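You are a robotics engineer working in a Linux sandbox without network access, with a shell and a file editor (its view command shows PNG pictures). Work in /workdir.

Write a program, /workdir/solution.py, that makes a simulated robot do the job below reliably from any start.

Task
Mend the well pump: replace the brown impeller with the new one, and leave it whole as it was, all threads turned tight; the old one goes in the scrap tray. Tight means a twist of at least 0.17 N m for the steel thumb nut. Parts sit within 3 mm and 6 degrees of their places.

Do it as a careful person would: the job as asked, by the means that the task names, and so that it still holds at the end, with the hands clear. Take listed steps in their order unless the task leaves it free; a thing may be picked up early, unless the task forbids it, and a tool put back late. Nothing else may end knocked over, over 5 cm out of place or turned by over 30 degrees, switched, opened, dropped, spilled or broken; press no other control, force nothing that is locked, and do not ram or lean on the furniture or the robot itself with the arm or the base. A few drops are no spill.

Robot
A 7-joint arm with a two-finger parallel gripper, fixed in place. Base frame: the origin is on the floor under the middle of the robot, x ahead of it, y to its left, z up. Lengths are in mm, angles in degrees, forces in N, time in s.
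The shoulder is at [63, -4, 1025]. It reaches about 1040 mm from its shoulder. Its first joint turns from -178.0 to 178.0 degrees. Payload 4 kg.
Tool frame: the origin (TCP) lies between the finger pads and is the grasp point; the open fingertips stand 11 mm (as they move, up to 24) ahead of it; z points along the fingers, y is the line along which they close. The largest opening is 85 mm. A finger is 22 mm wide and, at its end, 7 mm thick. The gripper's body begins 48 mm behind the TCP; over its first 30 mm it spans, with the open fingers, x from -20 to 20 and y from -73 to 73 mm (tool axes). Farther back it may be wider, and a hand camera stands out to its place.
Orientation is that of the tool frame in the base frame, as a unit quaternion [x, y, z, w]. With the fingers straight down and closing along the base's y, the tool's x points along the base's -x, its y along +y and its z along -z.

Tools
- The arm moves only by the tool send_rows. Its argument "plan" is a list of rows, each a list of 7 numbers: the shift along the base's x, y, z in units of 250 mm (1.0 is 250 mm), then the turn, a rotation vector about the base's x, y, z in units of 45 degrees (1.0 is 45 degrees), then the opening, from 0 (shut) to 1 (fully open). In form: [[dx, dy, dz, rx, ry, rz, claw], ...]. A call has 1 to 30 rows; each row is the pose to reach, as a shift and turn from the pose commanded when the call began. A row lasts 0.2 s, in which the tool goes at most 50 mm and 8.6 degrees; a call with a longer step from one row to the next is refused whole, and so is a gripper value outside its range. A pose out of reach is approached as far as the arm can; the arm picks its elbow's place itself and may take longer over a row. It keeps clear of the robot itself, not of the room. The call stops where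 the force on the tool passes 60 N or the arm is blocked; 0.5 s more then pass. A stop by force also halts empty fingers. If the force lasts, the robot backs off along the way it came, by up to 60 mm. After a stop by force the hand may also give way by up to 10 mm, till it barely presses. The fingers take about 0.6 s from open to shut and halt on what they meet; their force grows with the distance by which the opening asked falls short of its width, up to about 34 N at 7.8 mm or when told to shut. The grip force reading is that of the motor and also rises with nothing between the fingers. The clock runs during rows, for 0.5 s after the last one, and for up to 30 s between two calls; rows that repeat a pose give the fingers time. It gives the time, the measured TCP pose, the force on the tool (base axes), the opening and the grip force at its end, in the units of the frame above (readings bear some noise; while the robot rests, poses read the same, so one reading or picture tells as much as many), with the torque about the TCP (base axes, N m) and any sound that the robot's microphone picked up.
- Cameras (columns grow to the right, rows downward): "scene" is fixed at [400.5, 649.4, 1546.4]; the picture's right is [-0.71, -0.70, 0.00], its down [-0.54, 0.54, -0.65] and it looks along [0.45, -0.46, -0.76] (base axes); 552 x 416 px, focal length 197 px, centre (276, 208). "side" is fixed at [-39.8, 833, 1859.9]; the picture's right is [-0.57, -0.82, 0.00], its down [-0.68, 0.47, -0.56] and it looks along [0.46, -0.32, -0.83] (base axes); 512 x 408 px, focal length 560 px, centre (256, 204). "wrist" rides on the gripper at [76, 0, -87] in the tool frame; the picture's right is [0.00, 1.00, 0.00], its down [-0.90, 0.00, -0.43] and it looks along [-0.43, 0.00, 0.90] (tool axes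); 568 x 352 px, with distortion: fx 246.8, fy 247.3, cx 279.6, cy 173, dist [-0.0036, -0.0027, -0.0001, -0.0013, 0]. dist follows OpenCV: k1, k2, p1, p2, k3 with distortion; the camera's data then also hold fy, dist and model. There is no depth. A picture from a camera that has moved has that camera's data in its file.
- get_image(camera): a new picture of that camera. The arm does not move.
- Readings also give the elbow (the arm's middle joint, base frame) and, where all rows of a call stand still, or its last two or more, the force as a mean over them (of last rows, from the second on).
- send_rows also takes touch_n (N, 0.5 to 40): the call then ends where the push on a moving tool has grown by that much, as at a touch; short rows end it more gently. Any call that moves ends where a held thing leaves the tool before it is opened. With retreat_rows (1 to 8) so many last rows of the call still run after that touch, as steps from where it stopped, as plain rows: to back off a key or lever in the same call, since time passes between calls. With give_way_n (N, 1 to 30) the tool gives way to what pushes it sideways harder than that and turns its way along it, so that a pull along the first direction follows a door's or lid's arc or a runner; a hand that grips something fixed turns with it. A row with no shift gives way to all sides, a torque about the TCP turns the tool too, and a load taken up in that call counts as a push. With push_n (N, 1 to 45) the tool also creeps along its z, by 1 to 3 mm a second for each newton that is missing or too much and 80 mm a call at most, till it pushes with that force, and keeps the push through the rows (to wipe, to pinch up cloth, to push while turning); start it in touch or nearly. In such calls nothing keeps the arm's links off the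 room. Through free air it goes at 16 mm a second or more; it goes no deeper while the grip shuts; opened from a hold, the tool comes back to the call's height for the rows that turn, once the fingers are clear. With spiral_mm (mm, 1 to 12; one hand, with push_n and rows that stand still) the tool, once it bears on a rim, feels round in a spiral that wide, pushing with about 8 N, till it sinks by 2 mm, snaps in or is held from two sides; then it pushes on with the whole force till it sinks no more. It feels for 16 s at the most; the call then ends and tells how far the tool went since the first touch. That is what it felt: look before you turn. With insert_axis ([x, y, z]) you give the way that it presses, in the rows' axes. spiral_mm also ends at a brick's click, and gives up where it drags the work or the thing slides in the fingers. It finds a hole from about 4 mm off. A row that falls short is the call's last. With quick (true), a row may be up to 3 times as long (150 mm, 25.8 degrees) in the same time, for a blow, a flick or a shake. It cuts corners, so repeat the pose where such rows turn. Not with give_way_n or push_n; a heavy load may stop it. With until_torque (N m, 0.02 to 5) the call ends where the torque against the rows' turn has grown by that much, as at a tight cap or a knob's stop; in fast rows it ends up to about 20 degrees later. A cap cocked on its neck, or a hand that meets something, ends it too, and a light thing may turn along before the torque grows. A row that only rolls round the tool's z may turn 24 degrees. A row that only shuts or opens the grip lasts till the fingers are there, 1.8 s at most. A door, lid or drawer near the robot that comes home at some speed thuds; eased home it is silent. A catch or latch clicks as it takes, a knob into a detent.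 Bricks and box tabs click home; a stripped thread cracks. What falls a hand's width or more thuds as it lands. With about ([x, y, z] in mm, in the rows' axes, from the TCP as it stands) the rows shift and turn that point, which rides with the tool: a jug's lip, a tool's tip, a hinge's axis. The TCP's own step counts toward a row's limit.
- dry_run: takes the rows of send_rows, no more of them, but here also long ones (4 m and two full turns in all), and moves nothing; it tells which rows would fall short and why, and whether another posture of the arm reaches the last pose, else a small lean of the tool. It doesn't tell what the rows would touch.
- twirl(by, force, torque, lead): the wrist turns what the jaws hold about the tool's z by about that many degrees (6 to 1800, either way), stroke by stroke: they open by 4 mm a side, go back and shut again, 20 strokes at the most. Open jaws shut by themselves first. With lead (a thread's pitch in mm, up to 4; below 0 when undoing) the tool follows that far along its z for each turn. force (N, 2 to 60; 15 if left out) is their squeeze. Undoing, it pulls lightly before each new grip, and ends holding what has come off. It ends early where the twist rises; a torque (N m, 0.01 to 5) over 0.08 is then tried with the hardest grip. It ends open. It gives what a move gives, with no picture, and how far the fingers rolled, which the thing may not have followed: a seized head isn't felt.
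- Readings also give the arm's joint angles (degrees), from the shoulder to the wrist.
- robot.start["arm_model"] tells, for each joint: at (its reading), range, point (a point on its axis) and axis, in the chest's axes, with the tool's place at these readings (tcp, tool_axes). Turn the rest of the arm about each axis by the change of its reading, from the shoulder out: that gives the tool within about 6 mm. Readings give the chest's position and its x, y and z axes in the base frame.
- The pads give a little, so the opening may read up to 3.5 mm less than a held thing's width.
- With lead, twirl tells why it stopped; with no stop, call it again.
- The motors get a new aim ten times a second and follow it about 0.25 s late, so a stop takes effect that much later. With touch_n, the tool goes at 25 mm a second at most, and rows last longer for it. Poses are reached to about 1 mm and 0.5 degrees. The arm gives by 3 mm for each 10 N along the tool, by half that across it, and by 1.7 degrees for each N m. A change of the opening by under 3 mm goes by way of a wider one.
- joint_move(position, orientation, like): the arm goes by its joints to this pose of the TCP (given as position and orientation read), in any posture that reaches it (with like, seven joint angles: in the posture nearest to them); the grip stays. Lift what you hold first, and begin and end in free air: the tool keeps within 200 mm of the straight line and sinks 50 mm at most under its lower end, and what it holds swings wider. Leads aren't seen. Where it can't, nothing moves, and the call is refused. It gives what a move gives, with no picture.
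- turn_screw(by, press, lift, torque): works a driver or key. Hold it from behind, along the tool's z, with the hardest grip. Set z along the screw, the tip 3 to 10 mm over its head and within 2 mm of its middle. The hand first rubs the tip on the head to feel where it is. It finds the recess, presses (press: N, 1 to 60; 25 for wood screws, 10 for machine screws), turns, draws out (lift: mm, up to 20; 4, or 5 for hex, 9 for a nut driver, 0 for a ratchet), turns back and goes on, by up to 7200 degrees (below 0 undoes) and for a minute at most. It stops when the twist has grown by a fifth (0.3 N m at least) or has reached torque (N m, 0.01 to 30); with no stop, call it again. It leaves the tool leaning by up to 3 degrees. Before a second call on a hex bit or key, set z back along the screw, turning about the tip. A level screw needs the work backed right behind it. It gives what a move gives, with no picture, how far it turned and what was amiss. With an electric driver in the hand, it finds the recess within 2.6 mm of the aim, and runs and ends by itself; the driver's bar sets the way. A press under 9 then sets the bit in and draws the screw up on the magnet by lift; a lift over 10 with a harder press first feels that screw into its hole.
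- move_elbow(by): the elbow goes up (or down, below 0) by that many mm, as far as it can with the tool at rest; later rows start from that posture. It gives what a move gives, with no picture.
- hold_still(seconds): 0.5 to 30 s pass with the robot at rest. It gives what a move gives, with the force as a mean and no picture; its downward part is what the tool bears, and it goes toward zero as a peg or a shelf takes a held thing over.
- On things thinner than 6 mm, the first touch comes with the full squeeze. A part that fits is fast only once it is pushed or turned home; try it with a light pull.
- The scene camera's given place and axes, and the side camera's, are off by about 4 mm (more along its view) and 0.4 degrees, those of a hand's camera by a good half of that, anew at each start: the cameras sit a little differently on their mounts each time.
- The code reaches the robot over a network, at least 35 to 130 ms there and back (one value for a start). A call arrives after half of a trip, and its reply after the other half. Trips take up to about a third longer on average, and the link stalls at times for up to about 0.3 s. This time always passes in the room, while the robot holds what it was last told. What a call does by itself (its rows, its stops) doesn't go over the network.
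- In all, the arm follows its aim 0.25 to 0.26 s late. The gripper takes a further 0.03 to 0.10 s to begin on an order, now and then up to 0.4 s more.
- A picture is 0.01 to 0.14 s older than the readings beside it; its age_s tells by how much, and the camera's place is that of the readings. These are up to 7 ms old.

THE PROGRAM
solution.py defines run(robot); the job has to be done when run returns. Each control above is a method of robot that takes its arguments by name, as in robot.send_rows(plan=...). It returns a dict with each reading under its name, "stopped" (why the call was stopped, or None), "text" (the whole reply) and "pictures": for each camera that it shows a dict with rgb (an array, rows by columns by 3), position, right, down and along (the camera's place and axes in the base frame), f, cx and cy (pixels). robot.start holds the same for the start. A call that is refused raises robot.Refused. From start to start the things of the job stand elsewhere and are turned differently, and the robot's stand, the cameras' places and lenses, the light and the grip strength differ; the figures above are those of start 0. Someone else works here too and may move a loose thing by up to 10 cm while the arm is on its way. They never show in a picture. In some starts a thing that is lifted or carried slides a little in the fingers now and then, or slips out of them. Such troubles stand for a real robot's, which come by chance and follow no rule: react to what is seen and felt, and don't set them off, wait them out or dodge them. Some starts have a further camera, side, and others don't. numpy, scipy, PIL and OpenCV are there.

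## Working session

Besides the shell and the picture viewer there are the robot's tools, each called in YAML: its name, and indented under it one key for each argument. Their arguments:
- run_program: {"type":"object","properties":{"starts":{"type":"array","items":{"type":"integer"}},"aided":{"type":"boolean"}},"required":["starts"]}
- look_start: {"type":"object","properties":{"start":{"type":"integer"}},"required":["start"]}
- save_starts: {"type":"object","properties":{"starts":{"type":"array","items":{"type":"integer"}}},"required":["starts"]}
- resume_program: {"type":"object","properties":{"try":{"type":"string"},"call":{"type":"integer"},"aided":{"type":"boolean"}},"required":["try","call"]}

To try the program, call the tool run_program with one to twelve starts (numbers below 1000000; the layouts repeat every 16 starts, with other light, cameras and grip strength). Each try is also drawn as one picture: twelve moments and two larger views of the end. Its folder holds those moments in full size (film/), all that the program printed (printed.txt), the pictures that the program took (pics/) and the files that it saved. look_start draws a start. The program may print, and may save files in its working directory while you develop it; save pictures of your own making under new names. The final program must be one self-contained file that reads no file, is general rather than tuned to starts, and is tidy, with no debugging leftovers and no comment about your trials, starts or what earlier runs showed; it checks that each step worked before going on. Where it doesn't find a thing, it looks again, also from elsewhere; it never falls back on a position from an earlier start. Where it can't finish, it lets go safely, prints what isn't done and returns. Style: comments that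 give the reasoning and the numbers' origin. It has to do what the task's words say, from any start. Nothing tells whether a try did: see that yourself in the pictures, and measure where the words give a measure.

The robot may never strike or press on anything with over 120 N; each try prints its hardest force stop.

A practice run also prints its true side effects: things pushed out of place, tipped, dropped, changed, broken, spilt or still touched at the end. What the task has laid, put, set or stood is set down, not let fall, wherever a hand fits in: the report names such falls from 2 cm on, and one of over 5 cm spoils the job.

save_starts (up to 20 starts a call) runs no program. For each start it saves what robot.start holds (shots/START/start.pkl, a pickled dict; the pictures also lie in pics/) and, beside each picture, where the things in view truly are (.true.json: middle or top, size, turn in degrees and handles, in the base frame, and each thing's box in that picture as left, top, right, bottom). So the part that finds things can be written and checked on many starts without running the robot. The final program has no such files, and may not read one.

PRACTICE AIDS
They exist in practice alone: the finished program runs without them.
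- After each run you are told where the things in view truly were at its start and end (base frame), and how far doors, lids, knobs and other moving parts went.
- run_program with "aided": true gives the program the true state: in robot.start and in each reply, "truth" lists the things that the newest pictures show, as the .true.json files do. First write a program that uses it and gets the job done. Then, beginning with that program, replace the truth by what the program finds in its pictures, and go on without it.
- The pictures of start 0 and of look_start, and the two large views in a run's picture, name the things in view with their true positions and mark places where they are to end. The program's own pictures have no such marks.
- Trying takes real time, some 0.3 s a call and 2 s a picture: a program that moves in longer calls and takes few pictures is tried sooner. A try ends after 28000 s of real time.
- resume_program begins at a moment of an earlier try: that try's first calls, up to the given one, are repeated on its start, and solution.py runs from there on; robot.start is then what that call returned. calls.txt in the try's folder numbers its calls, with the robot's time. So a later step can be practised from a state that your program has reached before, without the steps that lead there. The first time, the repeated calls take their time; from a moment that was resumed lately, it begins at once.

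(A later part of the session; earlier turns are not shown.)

```bash
cd /workdir && ./build.sh push && cat src/g_plan.py
```

```text
2174 solution.py
# ---------------------------------------------------------------- where the hand has room

def grounded(part, held, opening, turn):
    """The tool's pose, turned like this, that brings the held part down at the origin; and how far
    the part has yet to drop if the fingers reach the ground first."""
    tool = part.shape.resting(turn * held.turn, np.zeros(3)) * held.inverse()
    drop = max(0, -lowest(tool, opening))
    return tool.shifted((drop + 0.01) * UP), drop


def stance(part, held, opening):
    """(cost, tool pose) that sets a part, held like this, on the ground at the origin: upright if
    the hand can lean so far, or else in the rest that is next best. What is let go between two
    rests rocks, and from 25 degrees off it may well fall over."""
    down = hand_down(np.zeros(3), 0).turn
    turns = [Rotation.align_vectors([UP], [(down * held.turn).apply(UP)])[0] * down]
    turns += [down * spin(0, angle, 0) for angle in range(-45, 61, 5)]

    def option(turn):
        tool, drop = grounded(part, held, opening, turn)
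        cost = min(rest + 3.6 * abs((tool * held).tilt - rest) for rest, _ in Part.RESTS[part.shape])
        return cost + 8 * drop + 1e3 * (lean(tool) > 60.5), tool

    return min(map(option, turns), key=lambda one: one[0])


class Room:
    """Chooses grips and places for one part, by how near the hand comes to everything else."""

    def __init__(self, bench, part):
        self.bench, self.hand, self.grid, self.part = bench, bench.hand, bench.grid, part
        self.solids = [(shape, pose.inverse()) for shape, pose in bench.solids(part)]
        unknown = bench.unknown()  # how far off it is, in storeys that are thinnest at the table
        self.off_unknown = np.array([bench.grid.away(unknown > (storey / 1.5) ** 2) for storey in range(34)])
        self.off_lumps = bench.grid.away(bench.lumps)

    def crowding(self, tool, opening, held=None):
        """The cost of going to this pose and back: 0 in the open, about 100 at 3 mm from something,
        and endless if the hand, or the part that it holds, would touch it or can't get there."""
        hover = tool * Pose(-HOVER * UP)
        if lowest(tool, opening) < self.bench.z or not all(map(self.hand.reaches, (tool, hover.shifted(80 * UP)))):
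            return math.inf
        balls = hand_balls(opening)
        if held:  # the points of its rims, lifted off the ground on which it is to stand
            rims = tool.inverse()((tool * held)(self.part.shape.rims[::3]) + 8 * UP)
            balls = np.vstack([balls, np.c_[rims, np.full(len(rims), 0.5)]])
        way = [tool, tool * Pose(-HOVER / 2 * UP)]
        way += [pose.shifted(up * UP) for up in (20, 50, 90) for pose in (tool, hover)]
        centres, radii = np.array([pose(balls[:, :3]) for pose in way]), balls[:, 3]
        cells, heights = self.grid.cells(centres), centres[..., 2] - self.bench.z
        gaps = np.min([shape.distance(into(centres)) for shape, into in self.solids], 0) - radii
        storeys = (1.5 * np.sqrt(np.clip(heights - radii, 0, 500))).astype(int)
        gaps = np.minimum(gaps, self.off_unknown[(storeys, *cells)] - radii)
        if gaps.min() < 0.5:
            return math.inf
        # A lump may be a false one, and is taken to be as high as the small parts are.
        gaps = np.minimum(gaps, np.maximum(np.maximum(self.off_lumps[cells], heights - 25) - radii, 0))
        near = 5 * radii * np.exp(-gaps / 6) + 0.3 * np.maximum(radii - self.off_unknown[0][cells], 0)
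        swing = self.bench.overswing(hover)
        return near.sum(1).max() + (40 * swing if swing < 8 else math.inf)

    def effort(self, tool):
        """A small cost for turning the last joint there."""
        return 0.1 * abs(self.hand.twist(tool) - self.hand.twist(self.hand.aim))

    def plain_grip(self):
        """The tool's pose for the plain grip on the part, or None. If there is room, it is the grip
        in which the part was put down, so that it goes back into the pump the way round it was."""
        part, pose = self.part, self.part.pose
        if pose.tilt > 8:
            return None
        same = part.held and part.shape is not NUT
        first = facing(pose * part.held.inverse()) if same else 0
        flats = {HEAD: 180, IMPELLER: 60}.get(part.shape)
        yaws = pose.yaw + 90 + np.arange(0, 360, flats) if flats else first + np.arange(0, 360, 10)
        tools = [hand_down(pose([0, 0, part.hold - 20]) + 20 * UP, yaw) for yaw in yaws]
        costs = [0.5 * abs(wrap(facing(tool) - first)) if same else self.effort(tool) for tool in tools]
        return cheapest(zip(costs, tools), lambda tool: self.crowding(tool, part.width + GAPE))

    def any_grip(self):
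        """(tool pose, width) of a grip by a waist, from whichever side there is room, that lets the
        part be set down most nearly upright; or None. The fingers always close across the part's axis."""
        part, shape = self.part, self.part.shape
        poses = [part.pose] + [shape.flipped(part.pose)] * (shape is SLEEVE)  # whose ends are alike
        options = []
        for pose, roll, angle in itertools.product(poses, range(0, 360, 15), range(-180, 180, 10)):
            if shape is not HEAD:  # a round part has no roll of its own; start from a level closing line
                roll += heading(pose.turn.inv().apply(UP))
            turn = hand_down(np.zeros(3), roll).turn * spin(0, angle, 0)
            tool = pose * Pose(np.zeros(3), turn)
            askew = abs(90 - between(tool.turn.apply([0, 1, 0]), UP))
            if lean(tool) < 61 and askew < 35:
                cost = max(0, angle - 60, -40 - angle) + 0.3 * lean(tool) + 0.2 * min(abs(angle), 60) + 0.7 * askew
                # The waist lies so deep between the pads, and so far off their middle.
                options += [(cost + 2 * (14 - depth) + 2 * abs(aside), (pose, turn, angle, waist, depth, aside))
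                            for waist in part.waists for depth in (3, 6, 10, 14) for aside in (-7, -3.5, 0, 3.5, 7)]

        def grip(option):
            _, turn, _, (height, width), depth, aside = option
            return Pose(height * UP, turn) * Pose([aside, 0, depth - fingertip(width)]), width

        def surcharge(option):
            (own, width), pose, angle = grip(option), option[0], option[2]
            if lowest(pose * own, width) < self.bench.z:
                return math.inf
            # The pads must touch the part at that waist, and nothing wider, even if they are a little off.
            balls, misses = hand_balls(width), np.array([[0, 0, 0], [4, 0, 3.5], [-4, 0, 3.5]])
            gaps = shape.distance(own(balls[:, :3] + misses[:, None])) - balls[:, 3]
            if gaps.min() < -1.5 or gaps[0].min() > 1:
                return math.inf
            cost = self.crowding(pose * own, width + GAPE)
            if math.isfinite(cost):
                cost = 0.3 * cost + max(0, stance(part, own.inverse(), width)[0] - max(0, angle - 60, -40 - angle))
            return cost

        option = cheapest(options, surcharge)
        if option is None:
            return None
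        part.pose = option[0]
        own, width = grip(option)
        return part.pose * own, width

    def stroke(self):
        """(tool pose, shift) in which the shut fingertips bring the part toward the open. They drag
        a low part by its top, which needs the least room, or else push it from the side."""
        bench, grid, part, balls = self.bench, self.grid, self.part, hand_balls(0)
        skin, into = part.pose(part.shape.cloud), part.pose.inverse()
        middle = np.array([*skin.mean(0)[:2], skin[:, 2].min()])
        top = skin[skin[:, 2] > skin[:, 2].max() - 2].mean(0)
        free = np.minimum(grid.away(~bench.table() | (bench.stands(part) > PLATE[2] + 4)), 90)
        outward = max(range(0, 360, 15), key=lambda way: free[grid.cells(middle + 30 * level(way))])

        def tip_down(yaw, out):
            """The hand leaning toward the open, with the lowest edge of its fingertips at the origin."""
            turn = spin(out * level(outward + 90)) * hand_down(np.zeros(3), yaw).turn
            tips = turn.apply(balls[:, :3]) - np.outer(balls[:, 3], UP)
            return Pose(-tips[tips[:, 2] < tips[:, 2].min() + 1].mean(0), turn)

        def gap(tool):
            return (part.shape.distance(into(tool(balls[:, :3]))) - balls[:, 3]).min()

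        def surcharge(option):
            tool, shift, drags = option
            if not drags and (min(gap(tool), gap(tool.shifted(20 * UP))) < 3 or gap(tool.shifted(shift / 3)) > 0):
                return math.inf
            cost = self.crowding(tool, 0)
            if math.isfinite(cost):
                cost = max(cost, *(self.crowding(tool.shifted(t * shift), 0) for t in (0.5, 1)))
            return 0.3 * cost

        tools = [(2 * out, tip_down(outward + yaw, out)) for yaw in range(0, 360, 30) for out in (0, 10, 20)]
        options = []
        for way, far in itertools.product(range(0, 360, 30), (36, 60)):
            shift = far * level(way)
            swept = np.vstack([skin + t * shift + 2 * UP for t in (0.5, 1)])
            if min(shape.distance(own(swept)).min() for shape, own in self.solids) > 0:
                # The more squarely it is pushed, the less it spins away. A tall part would tip if dragged.
                starts = [(100 + 4 * abs(aside), upright(middle, way)([-back, aside, up]), False)
                          for back in range(10, 81, 7) for aside in range(-30, 31, 10) for up in (5, 14)]
                if top[2] < middle[2] + 25:
                    starts.append((0, top, True))
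                options += [(cost + leaning - 3 * free[grid.cells(middle + shift)], (tool.shifted(start), shift, drags))
                            for cost, start, drags in starts for leaning, tool in tools]
        option = cheapest(options, surcharge)
        if option is None:
            raise Failed(f'the hand has no room to get at the {part.name}')
        return option[:2]

    def awkwardness(self, pose):
        """The cost of leaving the part like this. To stand it up from its side, the hand must come
        from where its top points, leaning by about 50 degrees."""
        if not 25 < pose.tilt < 155:
            return 0
        opening, turn = self.part.width + GAPE, spin(heading(pose.axis) * UP) * spin(0, 50, 0)
        tools = [Pose(pose(self.part.shape.middle), turn) * hand_down(np.zeros(3), yaw) for yaw in (0, 180)]
        tools = [tool.shifted(max(0, self.bench.z + 1 - lowest(tool, opening)) * UP) for tool in tools]
        return min([200] + [0.3 * self.crowding(tool, opening) for tool in tools])

    def putting(self, places, costs, leans=(0,), for_good=True):
        """The tool's pose that sets the held part down at one of these places, or None.
        By leaning outward, the hand reaches farther."""
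        part, hand = self.part, self.hand
        _, tool = stance(part, part.held, part.gripped)
        # The arm leans the hand best to its side, so a part that needs that is turned to suit.
        sideways, now = (tool * part.held).tilt + lean(tool) > 20, hand.twist(hand.aim)
        options = [(cost + 5 * out + 0.2 * abs(abs(twist) - 90 if sideways else twist - now), (place, twist, out))
                   for place, cost in zip(places, costs) for twist in range(-135, 136, 30) for out in leans]

        def goal(place, twist, out):
            turn = spin(hand.bearing(place) * UP) * spin(0, -out, 0) * spin((180 + twist) * UP) * tool.turn
            return grounded(part, part.held, part.gripped, turn)[0].shifted(place)

        def surcharge(option):
            tool = goal(*option)
            cost = self.crowding(tool, part.gripped + GAPE, part.held)
            return cost if for_good or math.isinf(cost) else cost + self.awkwardness(tool * part.held)

        chosen = cheapest(options, surcharge)
        return chosen and goal(*chosen)

    def parking(self, keep_clear):
        """The same for a free place on the table: near the pump, but not near the table's edge, where
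        a part that slips would be lost, nor near the places where the hand still has to work."""
        bench, grid, shape = self.bench, self.grid, self.part.shape
        tall = shape.height > 40
        free = grid.away(~bench.top | (bench.stands(self.part) > 0) | bench.lumps) - min(shape.radius, 28)
        cost = (grid.off(bench.pump.place) + 6 * np.maximum(26 - free, 0)
                + (1 + tall) * np.maximum(190 - grid.away(bench.air()), 0)
                + 2 * np.maximum(grid.off(self.hand.shoulder) - 630, 0))
        for place in keep_clear:
            cost += 4 * np.maximum((130 if tall else 90) - grid.off(place), 0)
        # Nor should the way there lead over the open sleeve, into which a part could fall.
        for place in [pose.place for solid, pose in bench.solids(self.part) if solid is SLEEVE]:
            if length((place - bench.pump.place)[:2]) > 50:
                seen = upright(place, heading(place - bench.pump.place)).inverse()(grid.at(0))
                cost += 3 * (seen[..., 0] > 0) * np.maximum(50 - np.abs(seen[..., 1]), 0)
        fits = (free > 5)[::3, ::3]
        goal = self.putting(grid.at(bench.z)[::3, ::3][fits], cost[::3, ::3][fits], for_good=False)
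        if goal is None:
            raise Failed(f'there is no room on the table for the {self.part.name}')
        return goal
```

run_program:
  starts: [12001,12006]
  aided: true

```text
start 12001: the program ran to its end; ended at 1627 s after 902 calls; force stops 0; side effects: none; picture: runs/050_start12001/film.png
truly, at the start (base frame, mm): impeller middle [471.0, 368.0, 729.0], turned 75.0 degrees; steel sleeve middle [513.0, 498.0, 803.0], turned -45.0 degrees; brass pump head middle [513.0, 498.0, 859.0], turned -45.0 degrees; steel thumb nut middle [476.0, 535.0, 860.0], turned -45.0 degrees; steel thumb nut middle [550.0, 462.0, 860.0], turned -45.0 degrees; scrap tray top [297.0, 550.0, 724.0], turned 112.0 degrees
truly, at the end (base frame, mm): black diffuser middle [513.0, 498.0, 785.0], turned -45.0 degrees; black diffuser middle [513.0, 498.0, 803.0], turned -45.0 degrees; impeller middle [513.0, 498.0, 822.0], turned 15.0 degrees; black diffuser middle [513.0, 498.0, 821.0], turned 128.0 degrees; steel sleeve middle [416.0, 605.0, 759.0], turned 131.0 degrees; brass pump head middle [681.0, 365.0, 747.0], turned -98.0 degrees; steel thumb nut middle [585.0, 354.0, 727.0], turned 155.0 degrees; steel thumb nut middle [417.0, 462.0, 727.0], turned -159.0 degrees; brown impeller middle [297.0, 548.0, 733.0], turned 21.0 degrees; scrap tray top [297.0, 550.0, 724.0], turned 112.0 degrees; pump leaflet middle [598.0, 655.0, 853.0], turned -40.0 degrees; scrap tray middle [297.0, 550.0, 734.0], turned 112.0 degrees
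The sleeve is neither in the fingers nor in its place; looking for it.
The sleeve is neither in the fingers nor in its place; looking for it.
Stopped: the sleeve could not be picked up.
Not done: close the pump, tighten the nuts, check the scrap tray.

start 12006: the program ran to its end; ended at 1282 s after 641 calls; force stops 0; side effects: none; picture: runs/050_start12006/film.png
truly, at the start (base frame, mm): impeller middle [295.0, 495.0, 729.0], turned -125.0 degrees; steel sleeve middle [477.0, 534.0, 803.0], turned -45.0 degrees; brass pump head middle [477.0, 534.0, 859.0], turned -45.0 degrees; steel thumb nut middle [441.0, 571.0, 860.0], turned -45.0 degrees; steel thumb nut middle [514.0, 497.0, 860.0], turned -45.0 degrees; scrap tray top [345.0, 668.0, 724.0], turned 75.0 degrees
truly, at the end (base frame, mm): impeller middle [477.0, 534.0, 822.0], turned 15.0 degrees; steel sleeve middle [477.0, 534.0, 803.0], turned -114.0 degrees; brass pump head middle [477.0, 534.0, 859.0], turned -45.0 degrees; steel thumb nut middle [441.0, 571.0, 860.0], turned 52.0 degrees; steel thumb nut middle [514.0, 497.0, 860.0], turned 127.0 degrees; brown impeller middle [343.0, 666.0, 733.0], turned -9.0 degrees; scrap tray top [345.0, 668.0, 724.0], turned 75.0 degrees; scrap tray middle [345.0, 668.0, 734.0], turned 75.0 degrees; pump leaflet middle [591.0, 815.0, 853.0], turned -64.0 degrees
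The nuts bear a twist of 0.33 and 0.41 N m.
The pump is mended.
```

```bash
cd /workdir && grep -E "PUSH|SEEK|!!" runs/050_start12001/log.txt | cut -c1-220; echo; grep -E "PUSH|SEEK|!!" runs/050_start12006/log.txt | cut -c1-220
```

```text
  == PUSH new impeller [470.8  366.88 729.  ] from [470.81 367.07 762.  ] by [31.18 18.    0.  ]
  == SEEK new impeller pump-rel [-64.41 113.38   9.  ] tilt 0 ('err', array([-0.14, -0.1 ,  0.  ]), 'true tilt', 0)
  == PUSH diffuser [596.27 293.54 728.91] from [596.42 293.44 761.81] by [ 30.   -51.96   0.  ]
  == SEEK diffuser pump-rel [-252.33   97.93    8.9 ] tilt 0 ('err', array([-0.18,  0.58,  0.1 ]), 'true tilt', 0)
  == PUSH sleeve [415.56 593.66 758.91] from [420.84 514.62 761.63] by [ 0. 36.  0.]
  == SEEK sleeve pump-rel [157.77 -21.09  38.9 ] tilt 0 ('err', array([0.37, 0.83, 0.1 ]), 'true tilt', 0)
  == SEEK sleeve pump-rel [157.78 -21.09  38.9 ] tilt 0 ('err', array([0.37, 0.82, 0.1 ]), 'true tilt', 0)
  == SEEK sleeve pump-rel [143.84 -10.54  38.9 ] tilt 0 ('err', array([-0.05,  0.14,  0.1 ]), 'true tilt', 0)
  == SEEK sleeve pump-rel [143.85 -10.41  38.9 ] tilt 0 ('err', array([0.04, 0.21, 0.1 ]), 'true tilt', 0)
  == SEEK sleeve pump-rel [143.85 -10.47  38.9 ] tilt 0 ('err', array([0.  , 0.18, 0.1 ]), 'true tilt', 0)
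  == SEEK sleeve pump-rel [143.88 -10.45  38.9 ] tilt 0 ('err', array([0.03, 0.17, 0.1 ]), 'true tilt', 0)
  == SEEK sleeve pump-rel [143.78 -10.53  38.9 ] tilt 0 ('err', array([-0.09,  0.19,  0.1 ]), 'true tilt', 0)
  == SEEK sleeve pump-rel [143.6   -9.57  38.9 ] tilt 0 ('err', array([ 0.45, -0.01,  0.1 ]), 'true tilt', 0)

  == PUSH new impeller [295.51 495.29 729.  ] from [295.53 495.48 762.  ] by [ 0. 36.  0.]
  == SEEK new impeller pump-rel [115.11 142.46   9.  ] tilt 0 ('err', array([-0.3 , -0.35,  0.  ]), 'true tilt', 0)
  == PUSH diffuser [524.33 341.61 728.91] from [524.44 341.46 761.81] by [ -0. -36.   0.]
  == SEEK diffuser pump-rel [-193.9  127.6    8.9] tilt 0 ('err', array([0.29, 0.21, 0.1 ]), 'true tilt', 0)
  == PUSH sleeve [441.63 424.16 758.91] from [445.18 479.76 761.63] by [ -0. -36.   0.]
  == SEEK sleeve pump-rel [-68.06 127.02  38.9 ] tilt 0 ('err', array([ 0.03, -0.02,  0.1 ]), 'true tilt', 0)
  == PUSH head [609.07 366.4  747.51] from [557.61 336.77 759.01] by [51.96 30.    0.  ]
  == SEEK head pump-rel [-225.1   -11.93   27.5 ] tilt 0 ('err', array([-0.29, -0.62, -0.5 ]), 'true tilt', 0)
  == PUSH nut [393.89 486.52 727.51] from [393.83 486.75 759.01] by [-36.   0.   0.]
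  == SEEK nut pump-rel [ 49.57 116.87   7.5 ] tilt 0 ('err', array([ 0.2 , -0.22, -0.5 ]), 'true tilt', 0)
  == PUSH nut [549.88 401.04 727.51] from [549.85 401.27 759.01] by [36.  0.  0.]
  == SEEK nut pump-rel [-154.51   38.11    7.5 ] tilt 0 ('err', array([ 0.04,  0.02, -0.5 ]), 'true tilt', 0)
```

View /workdir/runs/050_start12001/film.png

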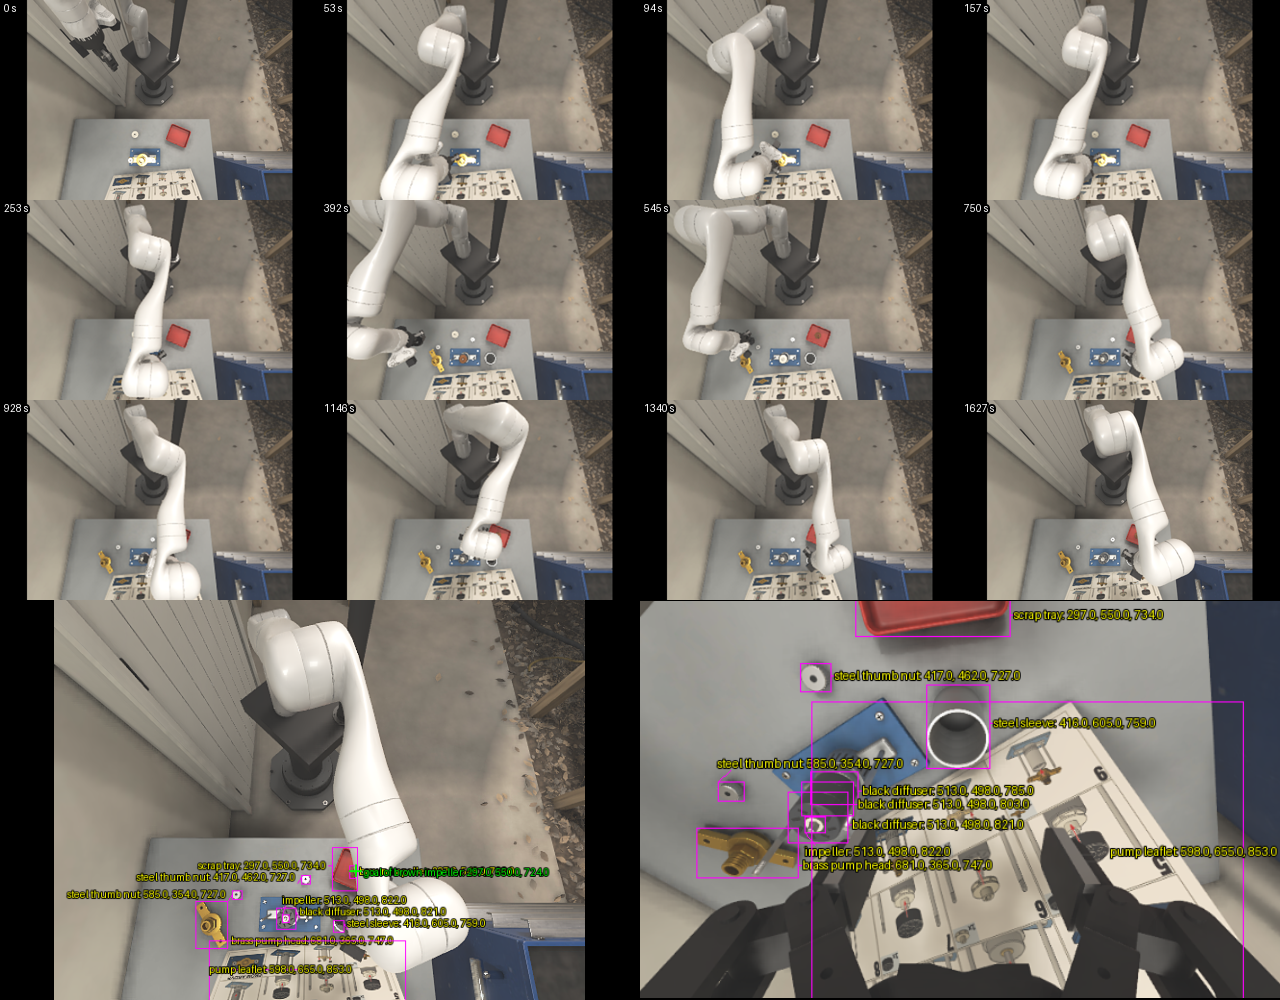

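```bash
cd /workdir && n=$(grep -n "PUSH sleeve" runs/050_start12001/log.txt | cut -d: -f1); tail -n +$n runs/050_start12001/log.txt | grep -v "PIC\|== check\|== lying" | cut -c1-230 | head -90
```

```text
  == PUSH sleeve [415.56 593.66 758.91] from [420.84 514.62 761.63] by [ 0. 36.  0.]
#306 fetch>nudge>travel>fly>move t636 [421.3, 514.3, 902.0] y-15.4 l10.1 F [1.0, 0.5, -0.4] Tz -0.03 op 0.1  
#307 fetch>nudge>travel>fly>move t638 [420.9, 515.0, 806.4] y-15.5 l10.1 F [-0.4, 0.5, -0.8] Tz 0.0 op 0.1  
#308 fetch>nudge>creep>move t640 [421.5, 514.6, 771.9] y-15.5 l10.1 F [0.0, -0.2, -0.1] Tz -0.01 op 0.1 {'touch_n': 8} 
#309 fetch>nudge>move t642 [421.1, 514.5, 760.8] y-15.5 l9.8 F [-0.7, -0.7, 1.7] Tz -0.03 op 0.1 {'touch_n': 4} 
#310 fetch>nudge>move t644 [421.4, 543.8, 761.1] y-15.3 l9.5 F [-0.3, 0.1, 1.7] Tz 0.02 op 0.1 {'touch_n': 10} stopped in row 8: the force on the tool changed by as much as was asked
#311 fetch>nudge>rise>move t646 [421.2, 543.9, 805.2] y-15.3 l9.6 F [-0.6, 0.2, 0.1] Tz -0.02 op 0.1  
#312 fetch>nudge>seek>sightings>vantages>travel>rise>move t648 [420.7, 543.3, 901.0] y-15.3 l9.6 F [0.8, 0.7, 0.0] Tz 0.02 op 0.1  
#313 fetch>nudge>seek>sightings>vantages>travel>fly>move t650 [345.5, 574.0, 1038.7] y-7.8 l0.3 F [0.1, -0.7, 0.1] Tz -0.01 op 85.2  
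#315 fetch>nudge>seek>sightings>close_views>travel>fly>move t652 [386.0, 618.5, 898.5] y0.3 l0.2 F [-0.3, 0.7, 0.2] Tz 0.0 op 85.2  
#317 fetch>nudge>seek>sightings>close_views>travel>fly>move t657 [422.4, 629.6, 900.6] y-119.7 l5.5 F [-0.6, -1.0, 0.6] Tz 0.01 op 85.2  
#319 fetch>nudge>seek>sightings>close_views>travel>fly>move t661 [430.0, 592.1, 900.3] y-239.6 l1.0 F [0.5, 0.2, 0.2] Tz 0.0 op 85.2  
  == SEEK sleeve pump-rel [157.77 -21.09  38.9 ] tilt 0 ('err', array([0.37, 0.83, 0.1 ]), 'true tilt', 0)
#321 fetch>travel>fly>move t664 [410.7, 618.3, 900.0] y-237.6 l3.1 F [-0.4, 0.2, -0.2] Tz 0.0 op 85.2  
  == any_grip (sleeve) -> (P([414.72 623.94 783.91] yaw -150.0 tilt 170.0), 54)  
#323 fetch>travel>fly>move t668 [409.1, 617.3, 899.4] y-168.7 l4.1 F [-0.7, 0.0, -0.8] Tz -0.01 op 68.1  
    | out of reach, approached as far as the arm can: row 10 (row 10: joint 4 at its end (1 is at the shoulder); short by 2.0 mm and 8.0 degrees)
#324 fetch>travel>fly>move t669 [408.5, 615.2, 896.9] y-161.2 l4.3 F [0.7, -0.1, -1.1] Tz -0.03 op 68.1  
    | out of reach, approached as far as the arm can: row 2 (row 2: joint 4 at its end (1 is at the shoulder); short by 3.0 mm and 8.0 degrees)
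#326 fetch>grip>fingers t671 [408.5, 615.3, 896.9] y-161.2 l4.3 F [0.8, 0.7, 0.3] Tz 0.01 op 68.1  
#327 fetch>grip>creep>move t672 [408.1, 614.7, 891.3] y-153.5 l4.6 F [0.7, -1.9, 0.1] Tz -0.01 op 68.1 {'touch_n': 8} 
    | out of reach, approached as far as the arm can: row 2 (row 2: joint 4 at its end (1 is at the shoulder); short by 4.0 mm and 8.0 degrees)
#328 fetch>grip>move t674 [407.0, 613.2, 888.8] y-145.8 l4.5 F [0.7, -0.2, 0.8] Tz 0.01 op 68.1  
    | out of reach, approached as far as the arm can: row 2 (row 2: joint 4 at its end (1 is at the shoulder); short by 3.0 mm and 8.0 degrees)
  == grip (sleeve) -> False  
#329 fetch>seek>sightings>vantages>travel>rise>move t675 [406.0, 612.1, 901.0] y-145.9 l4.3 F [0.2, -0.3, -0.8] Tz -0.02 op 68.1  
#330 fetch>seek>sightings>vantages>travel>fly>move t677 [390.4, 549.7, 1039.5] y-147.4 l0.2 F [0.6, 0.7, -0.4] Tz 0.05 op 85.2  
#332 fetch>seek>sightings>close_views>travel>fly>move t680 [424.8, 596.3, 900.6] y-239.2 l0.7 F [0.6, -0.1, 0.1] Tz 0.04 op 85.2  
#334 fetch>seek>sightings>close_views>travel>fly>move t685 [416.6, 634.1, 902.9] y-119.5 l6.1 F [0.0, -0.4, 0.7] Tz 0.01 op 85.2  
#336 fetch>seek>sightings>close_views>travel>fly>move t690 [379.3, 621.8, 901.7] y0.5 l0.8 F [-0.9, -1.6, 0.0] Tz -0.02 op 85.2  
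  == SEEK sleeve pump-rel [157.78 -21.09  38.9 ] tilt 0 ('err', array([0.37, 0.82, 0.1 ]), 'true tilt', 0)
#338 fetch>travel>fly>move t693 [412.3, 617.5, 901.2] y-1.7 l2.8 F [1.5, 0.2, -0.4] Tz 0.02 op 85.2  
  == any_grip (sleeve) -> (P([414.78 623.65 783.91] yaw -150.0 tilt 170.0), 54)  
#340 fetch>travel>fly>move t696 [407.4, 619.6, 902.1] y30.0 l10.0 F [0.4, -0.6, -0.8] Tz -0.03 op 68.0  
#341 fetch>travel>fly>move t697 [407.6, 619.5, 827.7] y29.9 l9.8 F [0.9, -1.4, 0.2] Tz -0.01 op 68.0  
#343 fetch>grip>fingers t699 [408.1, 619.9, 828.3] y29.9 l10.0 F [-0.3, -0.1, -0.2] Tz -0.01 op 68.0  
#344 fetch>grip>creep>move t701 [414.1, 622.1, 793.7] y29.9 l10.0 F [0.7, -0.6, 0.1] Tz 0.0 op 68.0 {'touch_n': 8} 
#345 fetch>grip>creep>move t702 [414.2, 624.1, 787.4] y29.9 l10.0 F [-0.9, 0.0, -0.5] Tz 0.0 op 68.0 {'touch_n': 8} 
#346 fetch>grip>creep>move t703 [415.2, 624.9, 784.6] y29.9 l10.0 F [-0.2, -0.3, 0.2] Tz -0.01 op 68.0 {'touch_n': 8} 
#347 fetch>grip>fingers t705 [415.2, 624.8, 784.7] y29.9 l10.0 F [-0.1, -0.3, -0.6] Tz 0.03 op 53.3  
  == grip (sleeve) -> True  
  == parking (sleeve) -> P([415.88 605.72 784.71] yaw -165.5 tilt 170.0)  
#348 fetch>park>travel>rise>move t708 [415.3, 625.0, 950.8] y29.9 l10.0 F [-0.3, -0.3, -2.7] Tz -0.05 op 53.3  
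#349 fetch>park>travel>fly>move t710 [411.7, 597.7, 952.0] y14.9 l2.9 F [-0.7, -0.1, -3.3] Tz 0.0 op 53.3  
  == in_hand (sleeve) -> P([10.53  0.   63.84] yaw -149.7 tilt 170.0) was P([10.53  0.   63.84] yaw -149.7 tilt 170.0)  
  == parking (sleeve) -> P([415.88 605.72 784.71] yaw -165.5 tilt 170.0)  
#351 fetch>park>set_down>travel>fly>move t712 [415.2, 605.5, 952.1] y14.9 l9.8 F [0.3, 0.6, -3.0] Tz 0.01 op 53.3  
#352 fetch>park>set_down>travel>fly>move t714 [416.3, 604.5, 809.6] y14.9 l9.8 F [0.4, 1.0, -2.4] Tz 0.04 op 53.3  
#353 fetch>park>set_down>move t717 [415.9, 605.7, 784.7] y14.9 l9.8 F [-0.7, -0.6, -2.9] Tz -0.03 op 53.3 {'touch_n': 4} stopped in row 11: the force on the tool changed by as much as was asked
#354 fetch>park>set_down>let_go>fingers t718 [415.7, 605.5, 784.7] y14.9 l9.8 F [-0.6, 0.3, 0.1] Tz 0.01 op 68.0  
#355 fetch>park>set_down>let_go>move t719 [408.5, 602.8, 829.3] y14.9 l9.8 F [-0.3, -0.2, 0.3] Tz 0.01 op 68.0  
  == set_down (sleeve) -> True  
#356 fetch>travel>rise>move t721 [408.4, 602.3, 901.9] y14.8 l9.6 F [0.1, -0.5, -0.1] Tz 0.03 op 68.0  
#357 fetch>travel>fly>move t722 [413.9, 603.6, 902.4] y14.5 l0.8 F [0.2, 0.6, -0.5] Tz -0.03 op 84.6  
  == any_grip (sleeve) -> (P([415.3  605.   783.92] yaw -165.0 tilt 170.0), 54)  
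#359 fetch>travel>fly>move t725 [407.6, 602.2, 902.3] y15.0 l10.0 F [0.2, 0.3, 1.1] Tz -0.02 op 67.8  
#360 fetch>travel>fly>move t726 [407.2, 602.2, 829.2] y14.9 l10.2 F [-0.8, -0.8, -0.3] Tz 0.01 op 67.8  
#362 fetch>grip>fingers t728 [407.1, 602.2, 829.3] y14.9 l10.2 F [0.0, -0.2, -0.2] Tz 0.0 op 67.8  
#363 fetch>grip>creep>move t730 [412.7, 604.2, 793.7] y14.9 l10.2 F [-0.1, 0.4, 0.7] Tz 0.03 op 67.8 {'touch_n': 8} 
#364 fetch>grip>creep>move t731 [415.2, 605.2, 788.1] y14.9 l10.2 F [0.8, -0.1, 0.6] Tz -0.02 op 67.8 {'touch_n': 8} 
#365 fetch>grip>creep>move t732 [415.3, 605.5, 783.3] y14.9 l10.2 F [0.2, -0.2, -0.7] Tz -0.01 op 67.8 {'touch_n': 8} 
#366 fetch>grip>fingers t734 [415.3, 605.5, 783.6] y14.9 l10.2 F [-0.9, 0.8, -0.1] Tz -0.01 op 53.7  
  == grip (sleeve) -> True  
  == parking (sleeve) -> P([415.42 605.6  783.6 ] yaw -165.5 tilt 169.8)  
#367 fetch>park>travel>rise>move t737 [415.6, 605.3, 950.3] y14.9 l10.2 F [-0.6, 0.8, -3.9] Tz -0.01 op 53.7  
#368 fetch>park>travel>fly>move t738 [411.5, 598.8, 951.3] y14.6 l2.7 F [0.5, 0.0, -2.6] Tz 0.01 op 53.7  
  == in_hand (sleeve) -> P([10.09  0.   62.79] yaw -149.8 tilt 169.8) was P([10.09  0.   62.79] yaw -149.8 tilt 169.8)  
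  == parking (sleeve) -> P([415.42 605.6  783.6 ] yaw -165.5 tilt 169.8)  
#370 fetch>park>set_down>travel>fly>move t740 [415.5, 605.5, 951.5] y14.6 l10.2 F [0.1, 0.3, -3.2] Tz 0.02 op 53.7  
#371 fetch>park>set_down>travel>fly>move t743 [415.9, 606.1, 807.9] y14.6 l10.2 F [-0.5, 0.1, -3.5] Tz -0.03 op 53.7  
#372 fetch>park>set_down>move t746 [415.5, 605.4, 783.9] y14.6 l10.2 F [-0.1, -0.5, -2.1] Tz 0.01 op 53.7 {'touch_n': 4} stopped in row 11: the force on the tool changed by as much as was asked
#373 fetch>park>set_down>let_go>fingers t746 [415.6, 605.5, 784.1] y14.6 l10.2 F [0.3, 0.2, 0.0] Tz -0.02 op 68.2  
#374 fetch>park>set_down>let_go>move t748 [407.8, 603.3, 828.0] y14.6 l10.2 F [0.3, -0.7, -0.1] Tz -0.01 op 68.2  
  == set_down (sleeve) -> True  
#375 fetch>travel>rise>move t750 [408.3, 602.9, 901.3] y14.6 l10.1 F [0.4, -0.7, -0.7] Tz 0.02 op 68.2  
#376 fetch>travel>fly>move t751 [415.5, 603.8, 901.5] y13.9 l1.1 F [0.5, -0.2, 0.4] Tz 0.0 op 84.9  
  == any_grip (sleeve) -> (P([415.57 605.07 783.92] yaw -165.2 tilt 170.0), 54)  
#378 fetch>travel>fly>move t754 [408.6, 602.9, 901.2] y14.6 l9.8 F [0.0, -0.7, -0.5] Tz -0.01 op 67.9  
#379 fetch>travel>fly>move t755 [407.3, 603.4, 828.1] y14.6 l9.9 F [0.4, 0.4, 0.2] Tz 0.03 op 67.9  
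  == find (nut) -> (0.00, None)  take_stock
#381 fetch>grip>fingers t757 [407.3, 603.5, 828.3] y14.6 l9.9 F [0.2, 0.7, 0.8] Tz -0.01 op 67.9  
#382 fetch>grip>creep>move t759 [414.6, 605.1, 793.3] y14.6 l9.9 F [0.6, 0.8, -0.6] Tz 0.03 op 67.9 {'touch_n': 8} 
#383 fetch>grip>creep>move t760 [414.5, 605.1, 788.0] y14.6 l9.9 F [-0.3, 0.1, -0.1] Tz 0.01 op 67.9 {'touch_n': 8} 
#384 fetch>grip>creep>move t761 [414.6, 605.2, 783.3] y14.6 l9.9 F [0.0, -0.8, -0.3] Tz 0.01 op 67.9 {'touch_n': 8} 
#385 fetch>grip>fingers t762 [414.9, 605.4, 783.8] y14.6 l9.9 F [0.3, 0.0, 0.1] Tz 0.02 op 53.6  
  == grip (sleeve) -> True  
  == parking (sleeve) -> P([414.97 605.48 783.8 ] yaw -165.5 tilt 170.1)  
#386 fetch>park>travel>rise>move t764 [415.6, 605.8, 869.0] y14.7 l10.1 F [0.0, 0.5, 0.0] Tz -0.03 op 0.2  stopped in row 8: the held thing left the tool
#387 fetch>park>travel>rise>move>send t766 [415.6, 605.8, 868.9] y14.7 l10.1 F [0.1, 0.2, 1.1] Tz -0.05 op 0.2 {'seconds': 1} 
#388 seek>sightings>vantages>travel>rise>move t767 [415.5, 605.5, 901.7] y14.7 l10.0 F [0.9, 1.2, 0.4] Tz 0.02 op 0.2  
```

```bash
cd /workdir && sed -n 292,340p src/h_job.py
```

```text
            if hand.now['stopped']:
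                raise Failed('the hand is held down')
        for tool in (hand.aim, goal):
            place = self.bench.drawn_in(np.array([*tool.place[:2], max(height, tool.place[2])]))
            if lean(tool) > 15 or (turns and length((place - tool.place)[:2]) > 5):
                hand.fly(hand.within_reach(hand_down(place, facing(tool))), opening)
        low = goal.place[2] < height - 3
        hand.fly(hand.within_reach(goal.shifted((height - goal.place[2]) * UP)) if low else goal, opening)
        hand.mind_elbow()
        if low:
            if lean(goal) > 15 and not hand.move(goal, step=5, touch_n=8) and hand.now['stopped']:
                raise Failed('something is in the way of the hand')
            hand.fly(goal, opening, step=25)

    def hold(self, part, pose):
        """The fingers have shut on the part at this pose, which squares it up and centres it."""
        hand = self.hand
        held = hand.pose.inverse() * pose
        square = Rotation.align_vectors([held.axis * [1, 0, 1]], [held.axis])[0]
        held = held.turned(square, fingertip(hand.opening) * UP)
        part.held, part.gripped, hand.load = held.shifted([0, -held.place[1], 0]), hand.opening, part

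    def grip(self, part, pose, goal, width):
        """Go in along the fingers and shut them on the part. Tells whether they have it."""
        hand = self.hand
        hand.fingers(width + GAPE)
        if hand.creep(goal, (10, 4, 0), -goal.axis) or length(hand.pose.place - goal.place) < 2.5:
            hand.fingers(0)
            if abs(hand.opening - width + 1) < 4:
                self.hold(part, pose)
                part.pose, part.laid_out = None, False
                return True
            hand.fingers(width + GAPE)
        hand.move(goal * Pose(-HOVER * UP), step=12)
        return False

    def let_go(self, part, pose):
        hand = self.hand
        hand.fingers(part.gripped + GAPE)
        part.pose = pose
        hand.move(hand.aim * Pose(-HOVER * UP), step=12)

    def set_down(self, part, goal, slack):
        """Lower the held part till it bears, and let go; not if it bears more than slack too high,
        or not at all. A part that is let go aslant may tip or roll, and is found anew."""
        hand = self.hand
        self.travel(goal.shifted(25 * UP))
        bears = not hand.move(goal.shifted(-(slack + 7) * UP), step=3, touch_n=4)
        if not bears or hand.pose.place[2] > goal.place[2] + slack:
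```

```bash
cd /workdir && cat src/e_hand.py; cat dev/ed.py; grep -n "def cheapest" -A16 src/*.py
```

```text
# ---------------------------------------------------------------- the arm

def hand_down(place, yaw):
    """The tool with its fingers straight down; yaw is the way that its camera looks."""
    return Pose(place, spin(yaw * UP) * Rotation.from_quat([0, 1, 0, 0]))


def facing(tool):
    """The yaw of a tool, also of one that leans."""
    return heading(tool.turn.apply([0, 1, 0])) - 90


def lean(tool):
    return 180 - tool.tilt


def hand_balls(opening):
    """The hand and the wrist as balls (x, y, z, radius) in the tool's axes."""
    half, tip = opening / 2, fingertip(opening)
    balls = [(0, y, -67, 22) for y in (-53, -27, 0, 27, 53)]                      # the palm
    balls += [(x, y, -98, 24) for x, y in ((0, -48), (0, 48), (-22, -20), (-22, 20), (22, -20), (22, 20))]
    balls += [(58, 0, -96, 26), (82, 0, -96, 26), (30, 0, -147, 32), (62, -22, -147, 28), (62, 22, -147, 28)]  # cameras
    balls += [(0, 0, z, 50) for z in range(-150, -351, -50)]                      # the wrist
    for side in (-1, 1):                                                          # pads, then links
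        balls += [(x, side * (half + 3.5), tip - back, 3.7) for x in (-7.5, 0, 7.5) for back in (3.7, 11, 18)]
        balls += [(x, side * (half + 8), tip - back, 6) for x in (-5, 5) for back in (12, 21)]
        balls += [(x, side * (half + 11), tip - back, 10) for x in (-6, 6) for back in (30, 42)]
        balls += [(0, side * (half + 18), -40, 20)]
    return np.array(balls, float)


def lowest(tool, opening):
    """The height of the hand's lowest point, less a margin for what its balls leave out."""
    balls = hand_balls(opening)
    return (tool(balls[:, :3])[:, 2] - 1.35 * balls[:, 3]).min()


class Arm:
    """The arm's model, which tells beforehand what its joints will do."""

    def __init__(self, start):
        model = start['arm_model']
        self.at, self.axes, self.limits = (np.array(model[key], float) for key in ('at', 'axis', 'range'))
        self.points = np.array(model['point']) + start['chest position']
        self.tcp, self.tool_axes = np.array(model['tcp']) + start['chest position'], np.transpose(model['tool_axes'])
        self.shoulder = np.array([*self.points[0, :2], self.points[1, 2]])

    def links(self, joints):
        """The tool's place and axes at these joint angles, and each joint's place and axis."""
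        turn, shift, points, axes = np.eye(3), np.zeros(3), [], []
        for point, axis, angle in zip(self.points, self.axes, np.radians(joints - self.at)):
            points.append(turn @ point + shift)
            axes.append(turn @ axis)
            turn = turn @ cv2.Rodrigues(axis * angle)[0]
            shift = points[-1] - turn @ point
        return turn @ self.tcp + shift, turn @ self.tool_axes, np.array(points), np.array(axes)

    def follow(self, joints, path):
        """The joint angles and the elbow's place along a path. The joints move no more than they must."""
        for goal in path:
            place, turn, points, axes = self.links(joints)
            effect = np.r_[np.cross(axes, place - points).T / 1000, axes.T]
            miss = np.r_[(goal.place - place) / 1000, cv2.Rodrigues(goal.turn.as_matrix() @ turn.T)[0].ravel()]
            joints = joints + np.degrees(effect.T @ np.linalg.solve(effect @ effect.T + 1e-4 * np.eye(6), miss))
            yield joints, points[3]


class Hand:
    """Moves the tool. Rows count from the pose last commanded, so that one is kept in aim."""

    TWIST = 150  # the last joint ends at 175 degrees
    UPPER_ARM, FOREARM, WRIST = 421, 315, 310  # from the shoulder to the TCP, by the arm's model
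    REACH = 725  # from the shoulder to the wrist, with the elbow still a little bent

    def __init__(self, robot):
        self.robot, self.now = robot, robot.start
        self.arm = Arm(robot.start)
        self.shoulder = self.arm.shoulder
        self.aim, self.asked = self.pose, 85.0
        self.mount = np.zeros(6)
        self.load = None  # the part that is in the fingers

    @property
    def pose(self):
        return Pose(self.now['position'], Rotation.from_quat(self.now['orientation']))

    @property
    def opening(self):
        return self.now['opening']

    def bearing(self, place):
        return heading(place - self.shoulder)

    def twist(self, tool):
        """About where the last joint stands for this pose; 0 with the camera on the far side."""
        return wrap(facing(tool) - self.bearing(tool.place) + 180)

    def twisted(self, place, twist):
        return hand_down(place, self.bearing(place) + 180 + twist)

    def reaches(self, tool):
        """Whether the arm gets there with its elbow up, and its wrist neither straight nor at an end."""
        out = tool([0, 0, -self.WRIST]) - self.shoulder
        span = length(out)
        if not 320 < span <= self.REACH:
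            return False
        dip = math.acos((span ** 2 + self.FOREARM ** 2 - self.UPPER_ARM ** 2) / (2 * span * self.FOREARM))
        forearm = spin(math.degrees(dip) * level(heading(out) + 90)).apply(out / span)
        return (25 < between(forearm, tool.axis) < 112
                and between(np.cross(tool.axis, forearm), tool.turn.apply([0, 1, 0])) <= self.TWIST + 1)

    def within_reach(self, tool):
        """The pose, drawn in toward the robot as far as the arm's length needs."""
        out = tool([0, 0, -self.WRIST]) - self.shoulder
        most = math.sqrt(max((self.REACH - 5) ** 2 - out[2] ** 2, 1))
        return tool.shifted(-out * [1, 1, 0] * max(0, 1 - most / length(out[:2])))

    def send(self, steps, opening=None, **options):
        """Run rows of (shift, rotation vector). Tells whether they ran to their end."""
        self.asked = self.asked if opening is None else min(opening, 85)
        self.now = self.robot.send_rows(
            plan=[[*map(float, np.r_[shift / 250, turn / 45, self.asked / 85])] for shift, turn in steps],
            **options)
        shift, turn = steps[-1]
        self.aim = Pose(self.aim.place + shift, spin(turn) * self.aim.turn)
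        short = self.now['stopped'] or 'out of reach' in self.now['text']
        if short or 'push_n' in options:
            self.aim = self.pose
        if self.load and self.opening < self.load.gripped - 3:
            # The part has gone, or it has slid to where it is thinner. Let the fingers come to rest.
            self.now = self.robot.hold_still(seconds=1)
            if self.opening < 6:
                raise Lost
            self.load.gripped = self.opening
        return not short

    def path(self, start, goal, joint, step=45):
        """The rows' poses on a straight line, turning the way round that spares the last joint, which
        stands at about this angle. Leaning swings the whole arm, so that goes at half speed."""
        turn = (self.twist(goal) - joint - wrap(self.twist(start) - joint)
                + wrap(self.bearing(goal.place) - self.bearing(start.place)))
        if abs(self.twist(goal)) > self.TWIST + 15:
            turn = wrap(turn)
        tip = (spin(-turn * UP) * goal.turn * start.turn.inv()).as_rotvec(degrees=True)
        count = math.ceil(max(length(goal.place - start.place) / step, (abs(turn) + 2 * length(tip)) / 8.3, 1))
        return [Pose(start.place + (goal.place - start.place) * t, spin(turn * t * UP) * spin(tip * t) * start.turn)
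                for t in np.arange(1, count + 1) / count]

    def elbows(self, goal, height):
        """Where the elbow goes if the hand crosses at this height, leans, and comes down to the goal.
        None if a joint nears its end, or the wrist nearly straightens, which makes the arm swing wildly."""
        joints, over = np.array(self.now['joint angles']), Pose([*goal.place[:2], height], goal.turn)
        down, over = map(self.within_reach, (hand_down(over.place, facing(goal)), over))
        path = (self.path(self.aim, down, joints[6])[::-2][::-1] + self.path(down, over, self.twist(down))
                + self.path(over, goal, self.twist(goal)))
        joints, elbows = map(np.array, zip(*self.arm.follow(joints, path)))
        low, high = self.arm.limits.T
        return elbows if (joints > low + 3).all() and (joints < high - 1).all() and joints[:, 5].min() > 25 else None

    def move(self, goal, opening=None, step=45, rest=0, **options):
        """Straight to the goal. Tells whether the rows ran to their end."""
        path = self.path(self.aim, goal, self.now['joint angles'][6], step)
        batch = 20  # rows; their rotation vectors must stay under half a turn
        while path:
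            steps = [(p.place - self.aim.place, (p.turn * self.aim.turn.inv()).as_rotvec(degrees=True))
                     for p in path[:batch]]
            path = path[batch:]
            if not self.send(steps + steps[-1:] * (0 if path else rest), opening, **options):
                # A slip that is already known of may still stop the next call.
                slipped = 'left the tool' in (self.now['stopped'] or '')
                return slipped and self.move(goal, opening, step, rest, **options)
        return True

    def swing(self, bearing, **options):
        """Round to this bearing by the first joint alone, so that the camera, which stands out, isn't
        turned into a wall next to the hand. Even at full reach, 2.5 degrees are under a row's 50 mm."""
        turn = wrap(bearing - self.bearing(self.aim.place))
        calls = math.ceil(abs(turn) / 60)
        for _ in range(calls):
            angles = np.linspace(0, turn / calls, math.ceil(abs(turn) / calls / 2.5) + 1)[1:]
            places = [self.aim.turned(spin(angle * UP), self.shoulder).place for angle in angles]
            if not self.send([(place - self.aim.place, angle * UP) for place, angle in zip(places, angles)], **options):
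                return

    def straighten(self):
        """An upper arm that leans backward has its first joint turned about, and would come to that
        joint's end over the table. Changing that throws the hand about, so it must be in the open."""
        joints, place = self.now['joint angles'], self.pose.place
        if joints[1] > 2:
            return
        bearing, twist = self.bearing(place), float(np.clip(joints[6], -120, 120))
        for radius in (380, 430, 480):  # closer in, the upper arm stands about upright
            goal = self.twisted(np.array([*(self.shoulder + radius * level(bearing))[:2], place[2]]), twist)
            with contextlib.suppress(self.robot.Refused):
                self.now = self.robot.joint_move(position=goal.place.tolist(), orientation=goal.turn.as_quat().tolist(),
                                                 like=[bearing, 15, 0, 80, 0, 90, twist])
                self.aim = self.pose
                return

    def mind_elbow(self):
        """The elbow drifts aside as the hand turns to and fro. At its highest it is in line again."""
        aside = wrap(self.bearing(np.array(self.now['elbow'])) - self.bearing(self.aim.place))
        twist = self.twist(self.aim)  # which swings it by 0.08 times as much, but that comes back
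        if abs(aside + 0.08 * twist) > 9 and abs(twist) < 65 and lean(self.aim) < 15:
            with contextlib.suppress(self.robot.Refused):
                self.now = self.robot.move_elbow(by=250)

    def settle(self):
        """Put the aim right, in free air. Half of the miss is taken for its error; the rest is
        the joints' friction, which leaves the tool up to a millimetre off, each time another way."""
        miss = (self.pose.turn * self.aim.turn.inv()).as_rotvec(degrees=True)
        self.aim = Pose((self.aim.place + self.pose.place) / 2, spin(miss / 2) * self.aim.turn)

    def fly(self, goal, opening=None, step=45):
        """Through free air, to rest at the goal. A load goes at half speed, so as not to be flung."""
        for _ in range(2):
            self.move(goal, opening, min(step, 22) if self.load else step, rest=1)
            if length(self.pose.place - goal.place) < 4 or 'out of reach' in self.now['text']:
                return
            self.aim = self.pose
        if length(self.pose.place - goal.place) > 8:
            raise Failed('the arm is held up')

    def rise(self, by, step=12, **options):
        return self.move(self.aim.shifted(by * UP), step=step, **options)

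    def creep(self, goal, stops, back=UP):
        """To the goal by way of stops so far back from it. Tells whether nothing was touched."""
        for stop in stops:
            if not self.move(goal.shifted(stop * back), step=5, touch_n=8):
                return False
            self.settle()
        return True

    def roll(self, angle, rise=0.0, step=12, **options):
        """Turn about the tool's axis, anticlockwise from above, and rise meanwhile."""
        count = math.ceil(abs(angle) / step)
        return self.send([(-self.aim.axis * rise * t, -self.aim.axis * angle * t)
                          for t in np.arange(1, count + 1) / count], **options)

    def fingers(self, opening):
        if opening:
            self.load = None
        self.send([(np.zeros(3), np.zeros(3))], opening)

    def look(self):
        picture = self.robot.get_image(camera='wrist')['pictures']['wrist']
        return View(picture, self.mount, self.pose, self.opening)


def sub(f,a,b):
    f='/workdir/src/'+f; s=open(f).read(); assert s.count(a)==1,(f,a,s.count(a)); open(f,'w').write(s.replace(a,b))
def cut(f,a,b,new):
    f='/workdir/src/'+f; s=open(f).read(); assert s.count(a)==1,(f,a,s.count(a)); i=s.index(a); j=s.index(b,i); open(f,'w').write(s[:i]+new+s[j:])
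src/a_base.py:59:def cheapest(options, surcharge):
src/a_base.py-60-    """Of (cost, option) pairs, the option that costs least with its surcharge; None if all are
src/a_base.py-61-    endless. The surcharge takes time to work out, so hopeless options are spared it."""
src/a_base.py-62-    least, chosen = math.inf, None
src/a_base.py-63-    for cost, option in sorted(options, key=lambda one: one[0]):
src/a_base.py-64-        if cost >= least:
src/a_base.py-65-            break
src/a_base.py-66-        cost += surcharge(option)
src/a_base.py-67-        if cost < least:
src/a_base.py-68-            least, chosen = cost, option
src/a_base.py-69-    return chosen
src/a_base.py-70-
src/a_base.py-71-
src/a_base.py-72-def lattice(step, *reaches):
src/a_base.py-73-    """Shifts in even steps, up to the given reach along x, y and z."""
src/a_base.py-74-    lines = [np.arange(-int(reach / step), int(reach / step) + 1) * step for reach in reaches]
src/a_base.py-75-    return np.array(list(itertools.product(*lines)), float)
```

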